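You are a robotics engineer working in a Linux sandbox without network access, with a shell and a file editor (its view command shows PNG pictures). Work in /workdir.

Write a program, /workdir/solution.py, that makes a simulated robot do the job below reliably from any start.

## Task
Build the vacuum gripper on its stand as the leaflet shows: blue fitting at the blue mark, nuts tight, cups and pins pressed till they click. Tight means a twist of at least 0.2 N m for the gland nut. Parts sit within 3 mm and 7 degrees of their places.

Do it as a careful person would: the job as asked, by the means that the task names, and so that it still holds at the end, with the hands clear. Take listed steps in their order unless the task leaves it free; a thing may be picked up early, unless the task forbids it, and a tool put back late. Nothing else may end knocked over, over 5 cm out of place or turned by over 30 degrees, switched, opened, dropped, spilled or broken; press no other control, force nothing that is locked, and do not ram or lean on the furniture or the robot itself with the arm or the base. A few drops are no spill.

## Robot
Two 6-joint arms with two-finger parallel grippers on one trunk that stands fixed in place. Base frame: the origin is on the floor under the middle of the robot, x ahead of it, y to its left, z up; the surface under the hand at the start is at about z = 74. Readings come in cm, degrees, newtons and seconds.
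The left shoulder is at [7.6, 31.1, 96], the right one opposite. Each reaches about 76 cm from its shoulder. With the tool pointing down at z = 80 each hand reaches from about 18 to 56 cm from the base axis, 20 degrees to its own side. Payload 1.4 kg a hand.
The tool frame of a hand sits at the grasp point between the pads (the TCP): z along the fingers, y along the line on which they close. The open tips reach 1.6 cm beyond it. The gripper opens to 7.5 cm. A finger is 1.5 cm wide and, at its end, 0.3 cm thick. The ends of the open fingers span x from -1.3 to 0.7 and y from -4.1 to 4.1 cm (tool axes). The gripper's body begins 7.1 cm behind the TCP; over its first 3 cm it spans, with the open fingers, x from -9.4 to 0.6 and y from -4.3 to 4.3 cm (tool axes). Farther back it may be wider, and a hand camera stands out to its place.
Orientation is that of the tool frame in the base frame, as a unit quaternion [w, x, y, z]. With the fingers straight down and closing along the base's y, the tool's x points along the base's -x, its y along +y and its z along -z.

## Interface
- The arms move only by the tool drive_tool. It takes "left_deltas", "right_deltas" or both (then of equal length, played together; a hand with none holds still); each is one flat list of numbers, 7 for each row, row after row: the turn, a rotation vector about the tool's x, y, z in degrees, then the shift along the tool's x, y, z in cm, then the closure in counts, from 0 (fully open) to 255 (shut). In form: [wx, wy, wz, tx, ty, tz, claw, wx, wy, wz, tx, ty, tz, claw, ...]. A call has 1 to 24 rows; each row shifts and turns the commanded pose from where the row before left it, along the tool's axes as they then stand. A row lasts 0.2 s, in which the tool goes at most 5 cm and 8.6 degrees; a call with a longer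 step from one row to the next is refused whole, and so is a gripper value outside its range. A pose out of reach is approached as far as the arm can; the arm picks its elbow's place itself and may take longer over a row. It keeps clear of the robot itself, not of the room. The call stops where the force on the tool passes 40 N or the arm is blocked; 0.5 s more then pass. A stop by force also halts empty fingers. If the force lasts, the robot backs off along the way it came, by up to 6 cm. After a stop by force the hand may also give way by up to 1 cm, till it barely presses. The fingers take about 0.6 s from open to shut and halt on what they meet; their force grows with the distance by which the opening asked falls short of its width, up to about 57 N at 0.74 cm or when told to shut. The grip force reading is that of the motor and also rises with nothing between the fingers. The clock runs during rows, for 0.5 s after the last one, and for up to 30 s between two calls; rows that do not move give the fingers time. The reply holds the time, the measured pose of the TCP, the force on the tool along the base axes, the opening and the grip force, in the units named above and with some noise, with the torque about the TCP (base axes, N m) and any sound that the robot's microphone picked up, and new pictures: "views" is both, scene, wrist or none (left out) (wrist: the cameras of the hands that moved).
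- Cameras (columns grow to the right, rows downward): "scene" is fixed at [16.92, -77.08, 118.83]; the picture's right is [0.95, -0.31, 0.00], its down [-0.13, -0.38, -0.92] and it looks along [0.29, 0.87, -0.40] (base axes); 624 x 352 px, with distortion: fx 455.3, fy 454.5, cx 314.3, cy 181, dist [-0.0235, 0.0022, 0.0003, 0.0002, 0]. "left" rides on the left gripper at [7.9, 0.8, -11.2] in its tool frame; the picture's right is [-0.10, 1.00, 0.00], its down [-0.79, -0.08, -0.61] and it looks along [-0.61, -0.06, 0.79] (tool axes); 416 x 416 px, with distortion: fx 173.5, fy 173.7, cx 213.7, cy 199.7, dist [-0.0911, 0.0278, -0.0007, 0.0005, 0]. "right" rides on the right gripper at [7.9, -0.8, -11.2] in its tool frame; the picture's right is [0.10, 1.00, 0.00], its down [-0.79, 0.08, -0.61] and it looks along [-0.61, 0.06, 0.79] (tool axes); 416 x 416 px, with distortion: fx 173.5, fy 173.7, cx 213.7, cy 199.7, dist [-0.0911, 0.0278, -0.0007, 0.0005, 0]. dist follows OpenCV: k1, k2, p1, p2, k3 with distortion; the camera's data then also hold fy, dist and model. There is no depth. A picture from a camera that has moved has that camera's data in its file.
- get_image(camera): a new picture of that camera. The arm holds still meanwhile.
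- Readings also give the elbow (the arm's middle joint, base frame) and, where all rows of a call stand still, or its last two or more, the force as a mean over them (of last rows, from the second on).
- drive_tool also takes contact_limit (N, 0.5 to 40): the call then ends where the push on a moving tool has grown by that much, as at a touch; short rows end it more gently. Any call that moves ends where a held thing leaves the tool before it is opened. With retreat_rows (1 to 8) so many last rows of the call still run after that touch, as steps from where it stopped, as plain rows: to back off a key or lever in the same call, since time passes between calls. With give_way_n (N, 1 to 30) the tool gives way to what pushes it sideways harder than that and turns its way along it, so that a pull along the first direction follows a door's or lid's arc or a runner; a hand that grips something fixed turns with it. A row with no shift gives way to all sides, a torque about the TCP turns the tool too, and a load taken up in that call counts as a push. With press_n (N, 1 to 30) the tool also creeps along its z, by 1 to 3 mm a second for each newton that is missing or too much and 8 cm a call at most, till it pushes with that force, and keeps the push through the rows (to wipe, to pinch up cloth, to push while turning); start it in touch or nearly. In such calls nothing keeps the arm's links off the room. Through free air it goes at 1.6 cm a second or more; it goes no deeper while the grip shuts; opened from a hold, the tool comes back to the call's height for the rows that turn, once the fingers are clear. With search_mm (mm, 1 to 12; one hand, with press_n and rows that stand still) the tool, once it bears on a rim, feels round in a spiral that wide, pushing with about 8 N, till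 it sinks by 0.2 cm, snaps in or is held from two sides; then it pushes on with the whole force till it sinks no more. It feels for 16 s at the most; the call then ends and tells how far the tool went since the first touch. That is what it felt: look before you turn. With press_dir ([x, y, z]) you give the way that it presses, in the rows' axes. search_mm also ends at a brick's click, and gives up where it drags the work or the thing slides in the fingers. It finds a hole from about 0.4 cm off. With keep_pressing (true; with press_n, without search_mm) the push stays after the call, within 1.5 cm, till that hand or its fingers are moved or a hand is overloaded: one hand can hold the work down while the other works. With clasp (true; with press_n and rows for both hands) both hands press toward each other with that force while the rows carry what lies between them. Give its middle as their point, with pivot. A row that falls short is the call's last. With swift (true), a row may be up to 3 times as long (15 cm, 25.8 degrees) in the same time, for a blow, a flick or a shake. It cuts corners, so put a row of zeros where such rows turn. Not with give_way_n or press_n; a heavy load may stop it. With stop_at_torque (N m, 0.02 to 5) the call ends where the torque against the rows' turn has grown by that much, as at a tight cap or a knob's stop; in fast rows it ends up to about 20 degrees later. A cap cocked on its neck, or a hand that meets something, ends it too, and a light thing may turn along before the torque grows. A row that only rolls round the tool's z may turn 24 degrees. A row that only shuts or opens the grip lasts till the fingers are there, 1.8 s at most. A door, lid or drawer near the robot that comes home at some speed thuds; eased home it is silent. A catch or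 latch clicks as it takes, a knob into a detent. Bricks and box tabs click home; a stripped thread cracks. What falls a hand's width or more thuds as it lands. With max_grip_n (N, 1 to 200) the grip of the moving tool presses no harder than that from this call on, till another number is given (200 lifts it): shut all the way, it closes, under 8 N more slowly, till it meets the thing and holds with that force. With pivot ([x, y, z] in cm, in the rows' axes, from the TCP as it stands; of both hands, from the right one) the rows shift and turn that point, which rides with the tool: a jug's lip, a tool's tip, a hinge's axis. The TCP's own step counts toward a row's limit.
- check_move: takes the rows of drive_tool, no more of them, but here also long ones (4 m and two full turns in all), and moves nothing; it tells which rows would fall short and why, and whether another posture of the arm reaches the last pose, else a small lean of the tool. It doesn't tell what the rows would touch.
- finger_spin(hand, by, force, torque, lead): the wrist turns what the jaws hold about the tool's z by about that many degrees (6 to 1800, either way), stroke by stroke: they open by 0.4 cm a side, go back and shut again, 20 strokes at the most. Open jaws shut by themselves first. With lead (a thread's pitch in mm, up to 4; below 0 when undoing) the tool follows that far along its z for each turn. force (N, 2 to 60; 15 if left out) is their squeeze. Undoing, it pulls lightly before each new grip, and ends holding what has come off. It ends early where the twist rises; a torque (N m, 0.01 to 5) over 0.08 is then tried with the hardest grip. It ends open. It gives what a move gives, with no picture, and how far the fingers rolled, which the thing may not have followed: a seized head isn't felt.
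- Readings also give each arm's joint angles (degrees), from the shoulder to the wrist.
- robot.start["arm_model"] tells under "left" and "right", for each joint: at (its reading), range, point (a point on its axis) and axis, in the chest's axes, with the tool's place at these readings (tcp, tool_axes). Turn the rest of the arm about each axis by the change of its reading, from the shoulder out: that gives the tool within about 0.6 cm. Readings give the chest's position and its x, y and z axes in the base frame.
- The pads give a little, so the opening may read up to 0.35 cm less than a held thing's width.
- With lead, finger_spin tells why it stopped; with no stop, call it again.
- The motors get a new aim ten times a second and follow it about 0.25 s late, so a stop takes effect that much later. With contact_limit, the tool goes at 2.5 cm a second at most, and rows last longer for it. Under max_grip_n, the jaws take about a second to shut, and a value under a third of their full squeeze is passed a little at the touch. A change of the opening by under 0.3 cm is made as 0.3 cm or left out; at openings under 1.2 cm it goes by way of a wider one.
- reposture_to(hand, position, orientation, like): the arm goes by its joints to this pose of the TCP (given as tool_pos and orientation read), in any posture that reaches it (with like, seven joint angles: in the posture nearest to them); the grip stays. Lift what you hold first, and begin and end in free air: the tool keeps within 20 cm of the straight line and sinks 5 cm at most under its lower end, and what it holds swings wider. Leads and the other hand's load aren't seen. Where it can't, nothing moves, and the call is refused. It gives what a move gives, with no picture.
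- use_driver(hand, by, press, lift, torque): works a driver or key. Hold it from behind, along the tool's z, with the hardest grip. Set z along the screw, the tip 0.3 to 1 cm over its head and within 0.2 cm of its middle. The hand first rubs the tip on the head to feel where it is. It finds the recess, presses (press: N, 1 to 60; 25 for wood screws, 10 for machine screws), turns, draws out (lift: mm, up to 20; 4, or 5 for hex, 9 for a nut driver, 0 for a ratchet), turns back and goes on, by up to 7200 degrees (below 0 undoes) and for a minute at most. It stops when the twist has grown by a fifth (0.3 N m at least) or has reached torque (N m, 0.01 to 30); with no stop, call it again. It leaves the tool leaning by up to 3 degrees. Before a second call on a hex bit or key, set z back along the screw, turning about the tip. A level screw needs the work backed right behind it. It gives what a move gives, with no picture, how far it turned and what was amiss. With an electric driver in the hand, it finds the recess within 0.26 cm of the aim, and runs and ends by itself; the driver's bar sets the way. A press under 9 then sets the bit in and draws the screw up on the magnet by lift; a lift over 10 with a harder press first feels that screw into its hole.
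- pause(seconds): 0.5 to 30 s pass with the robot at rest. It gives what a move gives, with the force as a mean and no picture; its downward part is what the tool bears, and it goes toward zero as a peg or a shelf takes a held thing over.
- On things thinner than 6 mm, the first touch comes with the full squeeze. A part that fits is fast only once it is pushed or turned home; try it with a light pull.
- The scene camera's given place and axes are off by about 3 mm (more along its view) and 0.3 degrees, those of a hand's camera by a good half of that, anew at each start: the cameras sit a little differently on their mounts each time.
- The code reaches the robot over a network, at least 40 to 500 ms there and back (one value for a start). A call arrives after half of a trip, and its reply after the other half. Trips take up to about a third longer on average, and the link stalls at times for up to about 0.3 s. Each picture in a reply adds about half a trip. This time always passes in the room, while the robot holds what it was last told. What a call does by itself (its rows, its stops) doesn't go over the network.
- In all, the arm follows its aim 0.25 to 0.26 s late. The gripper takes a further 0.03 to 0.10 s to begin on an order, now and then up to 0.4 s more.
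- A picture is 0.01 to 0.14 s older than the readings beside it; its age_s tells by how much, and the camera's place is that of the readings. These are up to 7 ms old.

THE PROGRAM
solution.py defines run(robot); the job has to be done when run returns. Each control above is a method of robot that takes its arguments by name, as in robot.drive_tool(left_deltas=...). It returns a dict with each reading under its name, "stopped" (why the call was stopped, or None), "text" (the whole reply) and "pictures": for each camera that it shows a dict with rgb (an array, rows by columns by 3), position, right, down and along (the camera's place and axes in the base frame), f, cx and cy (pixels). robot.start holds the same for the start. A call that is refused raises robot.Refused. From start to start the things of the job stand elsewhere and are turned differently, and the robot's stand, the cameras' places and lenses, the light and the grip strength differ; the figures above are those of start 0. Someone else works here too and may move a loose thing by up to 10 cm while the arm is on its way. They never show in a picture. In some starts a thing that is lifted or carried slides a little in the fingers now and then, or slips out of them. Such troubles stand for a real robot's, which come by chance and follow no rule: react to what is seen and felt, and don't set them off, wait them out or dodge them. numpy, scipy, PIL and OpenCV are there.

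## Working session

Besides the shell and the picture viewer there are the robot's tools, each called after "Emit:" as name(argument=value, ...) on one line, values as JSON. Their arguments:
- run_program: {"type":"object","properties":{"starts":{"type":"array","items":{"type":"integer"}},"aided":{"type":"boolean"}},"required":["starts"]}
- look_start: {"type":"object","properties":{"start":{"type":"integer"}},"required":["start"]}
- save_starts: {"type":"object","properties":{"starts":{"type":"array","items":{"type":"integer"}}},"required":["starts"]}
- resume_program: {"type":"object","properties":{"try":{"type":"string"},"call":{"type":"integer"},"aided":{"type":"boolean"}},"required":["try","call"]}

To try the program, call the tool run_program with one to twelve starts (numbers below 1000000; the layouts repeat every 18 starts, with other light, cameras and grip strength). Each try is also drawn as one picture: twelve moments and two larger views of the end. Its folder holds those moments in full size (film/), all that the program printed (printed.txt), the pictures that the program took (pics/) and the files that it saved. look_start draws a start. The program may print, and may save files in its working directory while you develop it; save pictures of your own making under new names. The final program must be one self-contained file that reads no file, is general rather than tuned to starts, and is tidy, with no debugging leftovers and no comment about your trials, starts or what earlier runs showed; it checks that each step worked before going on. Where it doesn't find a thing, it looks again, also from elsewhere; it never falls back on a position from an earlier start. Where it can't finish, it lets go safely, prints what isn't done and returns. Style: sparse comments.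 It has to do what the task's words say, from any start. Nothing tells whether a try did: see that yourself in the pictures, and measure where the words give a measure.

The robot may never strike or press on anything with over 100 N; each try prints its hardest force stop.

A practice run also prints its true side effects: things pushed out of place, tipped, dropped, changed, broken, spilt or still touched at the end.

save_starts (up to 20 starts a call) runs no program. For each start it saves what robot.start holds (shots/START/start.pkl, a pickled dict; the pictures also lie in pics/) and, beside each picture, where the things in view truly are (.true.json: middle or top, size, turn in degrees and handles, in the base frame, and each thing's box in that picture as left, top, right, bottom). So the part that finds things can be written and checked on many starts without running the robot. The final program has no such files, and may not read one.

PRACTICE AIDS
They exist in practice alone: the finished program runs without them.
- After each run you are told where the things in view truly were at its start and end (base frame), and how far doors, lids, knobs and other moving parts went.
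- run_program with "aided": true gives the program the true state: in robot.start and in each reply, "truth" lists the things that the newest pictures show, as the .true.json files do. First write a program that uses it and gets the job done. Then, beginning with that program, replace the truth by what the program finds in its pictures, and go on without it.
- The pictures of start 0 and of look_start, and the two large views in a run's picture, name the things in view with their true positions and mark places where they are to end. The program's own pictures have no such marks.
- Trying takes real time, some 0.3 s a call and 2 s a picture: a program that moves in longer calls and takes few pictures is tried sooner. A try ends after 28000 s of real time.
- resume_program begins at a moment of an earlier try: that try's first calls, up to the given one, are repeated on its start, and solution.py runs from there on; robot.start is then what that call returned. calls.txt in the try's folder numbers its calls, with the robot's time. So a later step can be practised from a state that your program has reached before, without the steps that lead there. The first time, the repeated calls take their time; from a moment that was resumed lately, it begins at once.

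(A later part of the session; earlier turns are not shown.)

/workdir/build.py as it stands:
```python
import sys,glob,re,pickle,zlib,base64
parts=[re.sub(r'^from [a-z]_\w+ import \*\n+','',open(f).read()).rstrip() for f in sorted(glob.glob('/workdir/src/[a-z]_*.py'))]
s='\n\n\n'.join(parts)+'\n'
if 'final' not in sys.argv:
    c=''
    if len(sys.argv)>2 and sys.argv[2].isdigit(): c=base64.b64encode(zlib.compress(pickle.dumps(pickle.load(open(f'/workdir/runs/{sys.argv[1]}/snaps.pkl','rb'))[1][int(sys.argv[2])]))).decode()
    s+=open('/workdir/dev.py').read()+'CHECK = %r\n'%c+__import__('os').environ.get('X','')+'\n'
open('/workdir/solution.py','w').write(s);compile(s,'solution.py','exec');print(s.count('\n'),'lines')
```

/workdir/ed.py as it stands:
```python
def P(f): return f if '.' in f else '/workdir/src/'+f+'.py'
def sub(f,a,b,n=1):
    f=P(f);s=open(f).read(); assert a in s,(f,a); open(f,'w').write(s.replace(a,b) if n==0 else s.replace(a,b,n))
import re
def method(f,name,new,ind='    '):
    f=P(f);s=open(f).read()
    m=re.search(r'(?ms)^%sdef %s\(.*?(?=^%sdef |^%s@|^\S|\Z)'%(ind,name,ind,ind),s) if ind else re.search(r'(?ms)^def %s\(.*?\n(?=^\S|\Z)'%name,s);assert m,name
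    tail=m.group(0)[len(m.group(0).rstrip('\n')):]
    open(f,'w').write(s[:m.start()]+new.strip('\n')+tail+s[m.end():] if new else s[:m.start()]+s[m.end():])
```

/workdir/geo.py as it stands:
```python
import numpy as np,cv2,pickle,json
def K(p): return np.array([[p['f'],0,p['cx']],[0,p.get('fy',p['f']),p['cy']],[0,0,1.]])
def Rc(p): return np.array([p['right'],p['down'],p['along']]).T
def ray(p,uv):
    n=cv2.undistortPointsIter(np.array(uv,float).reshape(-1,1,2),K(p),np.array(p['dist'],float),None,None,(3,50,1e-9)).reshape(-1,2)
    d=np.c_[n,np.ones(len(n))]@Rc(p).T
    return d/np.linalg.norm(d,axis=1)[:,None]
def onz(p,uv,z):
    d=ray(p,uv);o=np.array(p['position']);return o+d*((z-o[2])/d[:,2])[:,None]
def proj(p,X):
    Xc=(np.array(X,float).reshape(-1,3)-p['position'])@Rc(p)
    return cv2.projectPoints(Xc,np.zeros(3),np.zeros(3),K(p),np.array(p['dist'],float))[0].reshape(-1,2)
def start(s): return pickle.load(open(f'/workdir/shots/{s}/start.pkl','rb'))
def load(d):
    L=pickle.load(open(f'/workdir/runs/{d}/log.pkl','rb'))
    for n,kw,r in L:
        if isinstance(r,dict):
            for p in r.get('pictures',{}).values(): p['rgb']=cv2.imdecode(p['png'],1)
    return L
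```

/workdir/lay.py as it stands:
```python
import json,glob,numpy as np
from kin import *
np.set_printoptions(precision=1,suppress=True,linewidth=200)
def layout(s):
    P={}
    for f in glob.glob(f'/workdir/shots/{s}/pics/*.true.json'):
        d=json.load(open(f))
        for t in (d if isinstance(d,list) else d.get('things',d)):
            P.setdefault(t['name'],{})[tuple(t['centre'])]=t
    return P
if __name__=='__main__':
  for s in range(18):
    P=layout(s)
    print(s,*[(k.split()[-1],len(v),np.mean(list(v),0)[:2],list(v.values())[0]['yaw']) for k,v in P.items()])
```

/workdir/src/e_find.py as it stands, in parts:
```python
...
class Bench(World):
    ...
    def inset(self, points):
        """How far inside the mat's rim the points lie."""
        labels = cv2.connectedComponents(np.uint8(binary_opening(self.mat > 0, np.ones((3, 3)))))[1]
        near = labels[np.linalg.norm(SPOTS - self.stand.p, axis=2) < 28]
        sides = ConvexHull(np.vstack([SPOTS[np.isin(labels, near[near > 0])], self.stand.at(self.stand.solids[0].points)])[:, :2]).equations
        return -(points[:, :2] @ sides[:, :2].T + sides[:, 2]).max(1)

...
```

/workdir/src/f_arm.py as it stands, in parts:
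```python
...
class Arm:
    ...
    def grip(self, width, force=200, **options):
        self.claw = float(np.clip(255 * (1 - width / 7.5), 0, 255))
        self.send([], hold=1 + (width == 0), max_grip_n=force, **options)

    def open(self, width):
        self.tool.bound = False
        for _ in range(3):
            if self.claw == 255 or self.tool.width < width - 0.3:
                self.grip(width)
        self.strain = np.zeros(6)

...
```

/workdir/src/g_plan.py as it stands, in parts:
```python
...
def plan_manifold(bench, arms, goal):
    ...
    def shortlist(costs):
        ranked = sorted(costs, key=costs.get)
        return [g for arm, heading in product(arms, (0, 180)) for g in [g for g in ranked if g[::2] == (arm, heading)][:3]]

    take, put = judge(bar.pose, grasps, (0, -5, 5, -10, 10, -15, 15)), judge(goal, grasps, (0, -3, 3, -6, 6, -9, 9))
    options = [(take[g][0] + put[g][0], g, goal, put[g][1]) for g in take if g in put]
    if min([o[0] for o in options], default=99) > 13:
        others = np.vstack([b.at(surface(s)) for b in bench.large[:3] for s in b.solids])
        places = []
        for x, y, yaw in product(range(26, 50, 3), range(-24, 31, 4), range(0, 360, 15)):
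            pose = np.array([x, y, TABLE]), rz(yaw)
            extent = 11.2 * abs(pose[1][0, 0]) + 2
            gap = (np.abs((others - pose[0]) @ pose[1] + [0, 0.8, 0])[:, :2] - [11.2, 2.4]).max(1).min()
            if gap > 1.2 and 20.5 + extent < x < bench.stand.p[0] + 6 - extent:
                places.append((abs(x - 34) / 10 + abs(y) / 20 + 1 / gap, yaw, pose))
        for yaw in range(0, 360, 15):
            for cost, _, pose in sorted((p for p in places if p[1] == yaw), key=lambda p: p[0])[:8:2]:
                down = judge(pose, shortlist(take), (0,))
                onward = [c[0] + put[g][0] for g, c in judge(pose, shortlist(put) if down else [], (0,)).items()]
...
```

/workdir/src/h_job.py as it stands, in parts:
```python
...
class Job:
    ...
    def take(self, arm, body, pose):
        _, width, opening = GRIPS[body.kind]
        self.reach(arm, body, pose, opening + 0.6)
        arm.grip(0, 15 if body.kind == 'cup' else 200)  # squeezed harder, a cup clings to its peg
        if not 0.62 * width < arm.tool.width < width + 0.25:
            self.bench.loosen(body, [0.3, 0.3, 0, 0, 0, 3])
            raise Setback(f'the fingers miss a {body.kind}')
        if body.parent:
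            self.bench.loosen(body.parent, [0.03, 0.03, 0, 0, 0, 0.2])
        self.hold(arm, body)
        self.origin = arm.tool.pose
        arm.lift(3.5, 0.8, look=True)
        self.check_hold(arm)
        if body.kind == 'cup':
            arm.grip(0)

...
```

```bash
cd /workdir; export OMP_NUM_THREADS=1; python - <<'E'
from ed import *
sub('h_job',"arm.grip(0, 15 if body.kind == 'cup' else 200)","arm.grip(0, 5 if body.kind == 'cup' else 200)")
sub('g_plan',"""        places = []
        for x, y, yaw in product(range(26, 50, 3), range(-24, 31, 4), range(0, 360, 15)):
""","""        spots, places = np.mgrid[26:50:3, -24:31:4].reshape(2, -1).T, []
        for (x, y), yaw in product(spots[bench.inset(spots) > 3.5], range(0, 360, 15)):
""")
E
cat t_plan.py; cat t_mat.py | head -40; cat dev.py
```

```text
import sys,time;sys.path.insert(0,'src')
from g_plan import *
import geo
from lay import layout
np.set_printoptions(precision=1,suppress=True,linewidth=200)
ST={0:(46.8,2.5),1:(41.9,2.5),2:(41.8,7.5),3:(46.8,-2.5),4:(41.8,7.5),5:(41.8,2.5),6:(51.8,-2.5),8:(51.8,-2.5),13:(41.8,2.5),7:(41.8,2.5),9:(46.8,7.5),10:(51.8,2.5),11:(46.8,-2.5),12:(46.8,-2.5),14:(56.8,7.5),15:(51.8,12.5),16:(51.8,12.5),17:(41.8,-7.5)}
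class Rb:pass
def make(s):
    P=layout(s);rb=Rb();rb.start=geo.start(s);w=Bench(rb.start);A=[Arm(rb,w,k) for k in w.tools]
    def put(b,n,yy):
        y=list(P[n].values())[0]['yaw'];w.place(b,None,(np.r_[np.mean(list(P[n]),0)[:2],74]-rz(y)@[0,yy,0],rz(y)),[0]*6)
    put(w.manifold,'gripper manifold',-.85);put(w.rack,'cup stem',4.5);put(w.board,'gland nut',-2.8);w.place(w.stand,None,(np.r_[ST[s],74],rz(-90)),[0]*6)
    w.mat=__import__('pickle').load(open('mats.pkl','rb'))[s]
    return w,A
if __name__=='__main__':
  for s in map(int,sys.argv[1:]):
    w,A=make(s);goal=raised(w.stand.pose,BED);t=time.time();o=[s]
    for i in range(3):
        try: a,g,l,pose,l2=plan_manifold(w,A,goal)
        except Unfinished as e: o.append(e);break
        o+=[a.side[0],g,l,l2];w.place(w.manifold,None,pose,[0]*6)
        if pose is goal: break
        o+=['via',pose[0][:2],round(rotvec(pose[1])[2])]
    o.append('%.1fs |'%(time.time()-t));t=time.time();w.place(w.manifold,None,goal,[0]*6)
    for kind,z,xs in (('filter',2.5,PORTS),('stem',1.9,PORTS),('nut',2.2,PORTS),('cup',6.2,PORTS),('pin',.82,PIN_HOLES)):
        o.append(kind)
        for i,(part,x) in enumerate(zip([p for p in w.parts if p.kind==kind],xs)):
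            if i in (0,len(xs)-1):
              try: a,*pl=plan_part(w,A,part,w.manifold.at([x,0,z]));o.append(a.side[0]+'%s/%s/%s'%tuple(pl))
              except Unfinished as e: o.append('FAIL')
              if kind=='pin' and pl[2] is not None: o.append('%.2f'%Site(w,w.manifold.p,part).clearance(pinch(kind,w.manifold.at([x,0,z]),pl[2],pl[0]),1.7))
            w.place(part,w.manifold,(np.array([x,0,z if kind!='filter' else .7]),np.eye(3)),[0]*6)
    print(*o,'%.1fs'%((time.time()-t)/10),flush=True)
import sys,re,glob,pickle,numpy as np
sys.path.insert(0,'src')
from g_plan import *
import geo
ims=[];M={}
for d in sorted(glob.glob('runs/'+sys.argv[1])):
    w=Bench(geo.start(0));F=w.frames
    L=pickle.load(open(d+'/log.pkl','rb'));SS=pickle.load(open(d+'/snaps.pkl','rb'))[0]
    for s in SS[:6]:
        _,k,side,poses,widths=s
        for f,(p,R) in zip(F,poses): f.p,f.R=p,R
        p=L[k][2]['pictures'][side];p['rgb']=cv2.imdecode(p['png'],1);w.chart(View(p,w.cameras[side]))
    ins=w.inset(SPOTS.reshape(-1,3)).reshape(w.mat.shape);P=SPOTS[ins>=0]-w.stand.p
    print(d[14:],*np.r_[P.min(0)[:2],P.max(0)[1]].round().astype(int),'%.2f'%(w.cameras['left'].mat-w.cameras['right'].mat)[1],end='; ');M[int(d[14:])%18]=w.mat
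    im=np.uint8(np.dstack([(w.mat>0)*255,(ins>0)*120,(w.mat==0)*150]))[::-1,::-1];ims.append(np.pad(im,((1,1),(1,1),(0,0)),constant_values=255))
while len(ims)%6: ims.append(ims[0]*0)
pickle.dump(M,open('mats.pkl','wb'))
cv2.imwrite('v/a.png',np.vstack([np.hstack(ims[i:i+6]) for i in range(0,len(ims),6)]).repeat(2,0).repeat(2,1))


import pickle as _pk, traceback as _tb, time as _tm, base64 as _b64, zlib as _zl, re as _re
np.set_printoptions(precision=2, suppress=True, linewidth=250)
def _f(v, n=2): return '[' + ' '.join(('%.*f' % (n, x)).replace('0.', '.', 1) if abs(x) < 1 else '%.*f' % (n, x) for x in np.ravel(v)) + ']'
class Rec:
    def __init__(s, robot):
        s._r = robot; s.start = robot.start; s.Refused = robot.Refused; s.log = [('start', {}, s._slim(robot.start))]
        s.out = open('o.txt', 'w'); s.snaps = []; s.checks = {}; s.base = 0
    def _slim(s, r):
        d = dict(r)
        d['pictures'] = {k: {**{a: b for a, b in p.items() if a != 'rgb'}, 'png': cv2.imencode('.png', p['rgb'])[1]} for k, p in (r.get('pictures') or {}).items()}
        return d
    def say(s, *a): print(*a, file=s.out, flush=True)
    def n(s): return len(s.log) - 1 + s.base
    def __getattr__(s, n):
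        f = getattr(s._r, n)
        def g(**kw):
            assert len(s.log) < LIMIT, 'call limit'
            r = f(**kw); s.log.append((n, dict(kw), s._slim(r))); return r
        return g
def _rel(b):
    w = b.world; ref = w.stand if b is w.manifold else w.manifold
    p, R = compose(invert(ref.pose), b.pose)
    return b.kind + _f(p) + (_f(rotvec(R), 1) if b is w.manifold else _f(np.degrees(R[:2, 2]), 1))
def _tru(b, r):
    h = {'manifold': 3, 'filter': 1.2, 'stem': 5.3, 'nut': 1.4, 'cup': 2, 'pin': 5}[b.kind]; c = b.at([0, -.85 * (b.kind == 'manifold'), h / 2])
    T = [t for t in r.get('truth') or [] if t['name'].endswith(b.kind)]
    if not T: return ''
    t = min(T, key=lambda t: np.linalg.norm(t['centre'] - c)); d = t['centre'] - c
    return '' if np.linalg.norm(d) > 4 else '~' + _f(b.world.stand.R.T @ d, 1) + 'y%d t%d' % (t['yaw'], t['tilt'])
def _lost(b, r):
    if b.kind not in LENGTHS: return ''
    C = [p.at([0, 0, LENGTHS[b.kind] / 2]) for p in b.world.parts if p.kind == b.kind]
    return ' '.join(_f(t['centre'], 1) + 'y%d t%d' % (t['yaw'], t['tilt']) for t in r.get('truth') or [] if t['name'].endswith(b.kind) and np.linalg.norm(np.array(C) - t['centre'], axis=1).min() > 1.3)
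_run = run
def run(robot):
    rec = Rec(robot); t0 = _tm.time(); jobs = []; focus = []; seen = []
    read0, digest0, init0 = Bench.read, Bench.digest, Job.__init__
    def read(w, r):
        read0(w, r)
        kw = rec.log[-1][1]; side = 'left' if 'left_deltas' in kw else 'right'; t = w.tools[side]
        held = [b for b in w.bodies() if b.parent is t]
        if held: focus[:] = held
        rows = np.reshape(kw.get(side + '_deltas', []), (-1, 7))
        extra = {k: v for k, v in r.items() if not k.startswith(('left', 'right', 'chest', 'clock', 'text', 'stopped', 'pict', 'truth', 'arm_model'))}
        rec.say(rec.n(), side[0], '%dr' % len(rows), *['%s=%s' % (k[:7], v) for k, v in kw.items() if not k.endswith(('deltas', 'dir', 'views')) and v != 200], *([_rel(b) for b in held] or [_f(t.p)]),
                'F' + _f(r.get(side + '_mean force', r[side + '_ft_force']), 0), 'T%.2f' % r[side + '_wrist_torque'][2], 'w%.2f/%d' % (t.width, r[side + '_grasp_force']), (r['stopped'] or '')[:110], extra or '', *[_tru(b, r) for b in focus])
    def snap(w, v):
        rec.snaps.append((rec.n(), len(rec.log) - 1, v.camera.parent.side, [f.pose for f in w.frames], [t.width for t in w.tools.values()]))
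    def digest(w, v, *a, **k):
        t = v.camera.parent; p0 = t.p - w.stand.p; o = digest0(w, v, *a, **k); snap(w, v)
        rec.say('    look', _f(t.p - w.stand.p - p0), *['%s%d/%d' % (b.kind[0], 100 * v.fits[b][0], v.fits[b][1]) for b in w.large if v.fits[b][1] > 15], *[_rel(b) + '%d/%d' % (100 * v.fits[b][0], v.fits[b][1]) for b in focus], *['!' + b.kind + _lost(b, rec.log[-1][2]) for b in w.missing if seen.append(b) or seen.count(b) < 5])
        return o
    def recover(w, v, part, *a):
        recover0(w, v, part, *a); snap(w, v)
        if part not in w.missing: rec.say('!! found', part.kind, _f(part.at(UP * LENGTHS[part.kind] / 2), 1), _f(part.R[:, 2]), '@%d' % rec.n(), _tru(part, rec.log[-1][2]))
    recover0, Bench.recover = Bench.recover, recover
    def init(j, *a):
        init0(j, *a); jobs.append(j)
        if CHECK:
            c = _pk.loads(_zl.decompress(_b64.b64decode(CHECK))); w = j.bench; F = w.frames; rec.base = c['n']
            w.restore((c['x'], c['P'], [(None if i is None else F[i], l) for i, l in c['links']])); w.missing = {F[i] for i in c['missing']}
            w.mat = c.get('mat', w.mat); j.fitted = {k: F[i] for k, i in c['fitted'].items()}; j.out = {a for a in j.arms if a.side in c['out']}
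            for a, cl in zip(j.arms, c['claws']): a.claw = cl
    def traced(name, f):
        def g(j, *a, **k):
            w = j.bench; F = w.frames
            key = {'survey': ('manifold', 0), 'mount': ('manifold', 0), 'tighten': ('twist', *a[:1]), 'fit': a}.get(name)
            if key in j.fitted: return j.fitted[key]
            if name in CHECKPOINTS:
                rec.checks[rec.n()] = dict(n=rec.n(), mat=w.mat.copy(), x=w.x.copy(), P=w.P.copy(), links=[(F.index(f.parent) if f.parent else None, f.local) for f in F], missing=[F.index(b) for b in w.missing],
                                           fitted={k: F.index(v) for k, v in j.fitted.items()}, out=[a.side for a in j.out if a], claws=[a.claw for a in j.arms])
            rec.say('>>', name, *[getattr(x, 'side', None) or getattr(x, 'kind', None) or (x if isinstance(x, (str, int, float)) else '.') for x in a], '@%d' % rec.n(), '%ds' % (_tm.time() - t0))
            try: return f(j, *a, **k)
            except Exception as e:
                if not hasattr(e, 'said'): e.said = 1; rec.say('!!', name, type(e).__name__, e, '@%d' % rec.n())
                raise
        return g
    old = dict(vars(Job))
    Bench.read, Bench.digest, Job.__init__ = read, digest, init
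    for name, f in old.items():
        if callable(f) and name not in QUIET: setattr(Job, name, traced(name, f))
    try: _run(rec)
    except Exception: print(_tb.format_exc()[-60:]); rec.say(_tb.format_exc())
    finally:
        Bench.read, Bench.digest, Bench.recover = read0, digest0, recover0
        for name, f in old.items():
            if callable(f): setattr(Job, name, f)
        rec.say('END', '%ds' % (_tm.time() - t0), *[_rel(b) for b in jobs[0].fitted.values()]); rec.out.close()
        _pk.dump(rec.log, open('log.pkl', 'wb')); _pk.dump((rec.snaps, rec.checks), open('snaps.pkl', 'wb'))
QUIET = ('__init__', 'use', 'hold', 'run', 'steer', 'misfit', 'carrying', 'reach', 'release', 'confirm', 'lookouts', 'persist', 'find', 'insert', 'carry', 'align', 'choose')
LIMIT = 1300
CHECKPOINTS = ('fit', 'mount', 'tighten')
```

```bash
cd /workdir; export OMP_NUM_THREADS=1; python -c "
import pickle;print(sorted(pickle.load(open('mats.pkl','rb'))))"; (python t_plan.py 0 1 2 3 4 5 6 7 8 > o1.txt 2>&1 &  python t_plan.py 9 10 11 12 13 14 15 16 17 > o2.txt 2>&1; wait); cat o1.txt o2.txt | cut -c1-330
```

```text
[0, 1, 2, 3, 4, 5, 6, 7, 8, 9, 10, 11, 12, 13, 14, 15, 16, 17]
Still running in the background as job /tmp/bash_jobs.1000/1b78bc8e1010 (pid 9653).
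```

```bash
cd /workdir; cat o1.txt o2.txt | cut -c1-330; ps aux --sort=-%cpu | head -5
```

```text
0 l (-2, 180, -15) 0 0 1.0s | filter l15/0/-10 l25/0/-30 stem l20/0/-10 l25/-10/-30 nut r30/10/40 r15/0/20 cup r35/10/40 r20/0/20 pin l20/0/0 0.33 l25/0/0 0.44 6.1s
1 l (-4, 180, -15) 0 0 1.2s | filter l5/-20/-10 l25/0/-30 stem l15/10/-10 l20/0/-30 nut l-5/-40/10 r15/80/20 cup l15/-60/-10 r15/50/20 pin l20/10/0 0.33 l25/0/0 0.44 8.1s
2 r (0, 180, 25) 0 0 1.1s | filter l0/-40/-10 r30/110/30 stem l10/0/-10 l15/-50/-20 nut l15/-50/-10 r15/50/20 cup l20/-40/-10 r15/0/20 pin l20/-70/0 0.33 l20/-70/0 0.33 9.3s
3 l (0, 0, 25) 0 0 1.3s | filter l15/0/-20 r30/50/0 stem l15/0/-20 l35/-10/-40 nut r25/0/30 r20/-10/10 cup r30/0/30 r20/0/10 pin l25/0/0 0.44 l30/-10/-10 0.32 7.8s
4 l (-2, 180, 0) 10 0 1.8s | filter l-5/-40/0 l25/-100/-30 stem l10/10/-10 l15/-40/-20 nut l25/-40/-10 r15/0/20 cup l35/-40/-10 r15/0/20 pin l20/70/0 0.33 l20/-70/0 0.33 8.7s
5 r (2, 180, 12) 0 0 2.0s | filter l15/10/-10 l25/-50/-30 stem l15/10/-10 l20/0/-30 nut r25/10/40 r15/0/20 cup r30/10/40 r15/0/20 pin l20/10/0 0.33 l25/0/0 0.44 8.6s
6 r (2, 0, -15) 0 0 0.9s | filter l25/0/-30 l5/-10/None stem l20/0/-20 r35/50/10 nut r35/10/30 r20/0/10 cup r35/0/30 r20/0/10 pin l25/0/0 0.44 l40/0/-10 0.52 7.5s
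9 l (0, 0, 12) 0 0 0.8s | filter l15/10/-10 l25/70/-30 stem l15/10/-10 l20/0/-30 nut l20/-60/-10 r20/0/20 cup l20/-40/-10 r20/10/20 pin l20/10/0 0.33 l25/10/0 0.44 5.9s
10 l (-2, 0, 35) 5 0 0.8s | filter l15/-40/-10 r25/40/30 stem l20/0/-10 l35/-10/-30 nut l20/-40/-10 r20/0/20 cup l25/-30/-10 r25/0/20 pin l25/-10/0 0.44 l35/-10/-10 0.42 8.3s
11 l (0, 0, 25) 0 0 1.1s | filter l15/0/-20 l30/-10/-30 stem l20/0/-20 l35/-10/-40 nut r25/50/30 r15/0/10 cup r30/10/30 r15/0/10 pin l25/-10/0 0.44 l35/-10/-10 0.42 8.4s
12 r (4, 0, 0) 0 0 1.2s | filter l15/0/-20 l30/-10/-30 stem l20/0/-20 l35/-10/-40 nut r25/10/30 r15/-10/10 cup r30/0/30 r15/-10/10 pin l25/0/0 0.44 l35/0/-10 0.42 8.1s
13 l (-2, 180, -15) 0 0 1.1s | filter l-20/40/None r25/100/30 stem l10/40/-10 l20/-40/-30 nut r25/10/40 r15/0/20 cup r30/10/40 r20/0/20 pin l20/-70/0 0.33 l20/-70/0 0.33 9.0s
14 l (0, 180, -15) 0 3 0.9s | filter l25/10/0 l35/0/-20 stem l25/10/-10 l35/0/-30 nut l25/-40/-10 r30/0/30 cup l30/-40/-10 r35/0/20 pin l25/10/0 0.44 l35/0/-10 0.42 6.3s
15 l (0, 0, 0) -10 0 0.8s | filter l15/10/-10 l25/0/-30 stem l20/10/-10 l25/0/-20 nut l20/-30/-10 r30/10/30 cup l20/-30/-10 r30/10/30 pin l20/10/0 0.33 l25/10/0 0.44 7.6s
USER       PID %CPU %MEM    VSZ   RSS TTY      STAT START   TIME COMMAND
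root         1  0.6  0.3  66880 14196 ?        S<Ll 08:20   4:21 /process_api --firecracker-init --addr 0.0.0.0:2024 --max-ws-buffer-size 32768 --block-local-connections --log-vsock-port 5002 --control-vsock-port 5001 --listen-vsock-port 2024 --tcp-readiness-only --auth-required
root      9166  0.6  0.0      0     0 ?        I    19:04   0:19 [kdamond.0]
```

```bash
cd /workdir; cat o1.txt o2.txt | grep '^\(7\|8\|16\|17\) ' | cut -c1-330; python build.py
```

```text
7 l (-2, 180, -15) 0 0 0.9s | filter l-25/50/None l20/-70/-30 stem l10/50/-10 l20/0/-30 nut r25/10/40 r15/0/20 cup r30/10/40 r20/0/20 pin l20/70/0 0.33 l20/-60/0 0.33 8.1s
8 r (0, 0, -15) 0 0 1.0s | filter l25/0/-30 r25/50/0 stem l20/0/-20 r35/40/10 nut r35/0/30 r20/-10/10 cup r35/0/30 r25/-10/10 pin l25/0/0 0.44 r35/50/0 0.65 6.8s
16 l (0, 0, 12) 0 0 1.3s | filter l15/10/-10 l25/0/-30 stem l20/10/-10 l25/0/-20 nut l20/-30/-10 r30/10/30 cup l25/-30/-10 r30/10/30 pin l25/10/0 0.44 l25/10/0 0.44 7.4s
17 r (0, 0, -15) 0 0 2.6s | filter l15/0/-20 r25/40/0 stem l15/0/-20 l35/-10/-40 nut r15/0/20 r10/-40/10 cup r20/0/20 r15/-10/10 pin l20/-10/0 0.33 r35/40/0 0.65 8.5s
1791 lines
```

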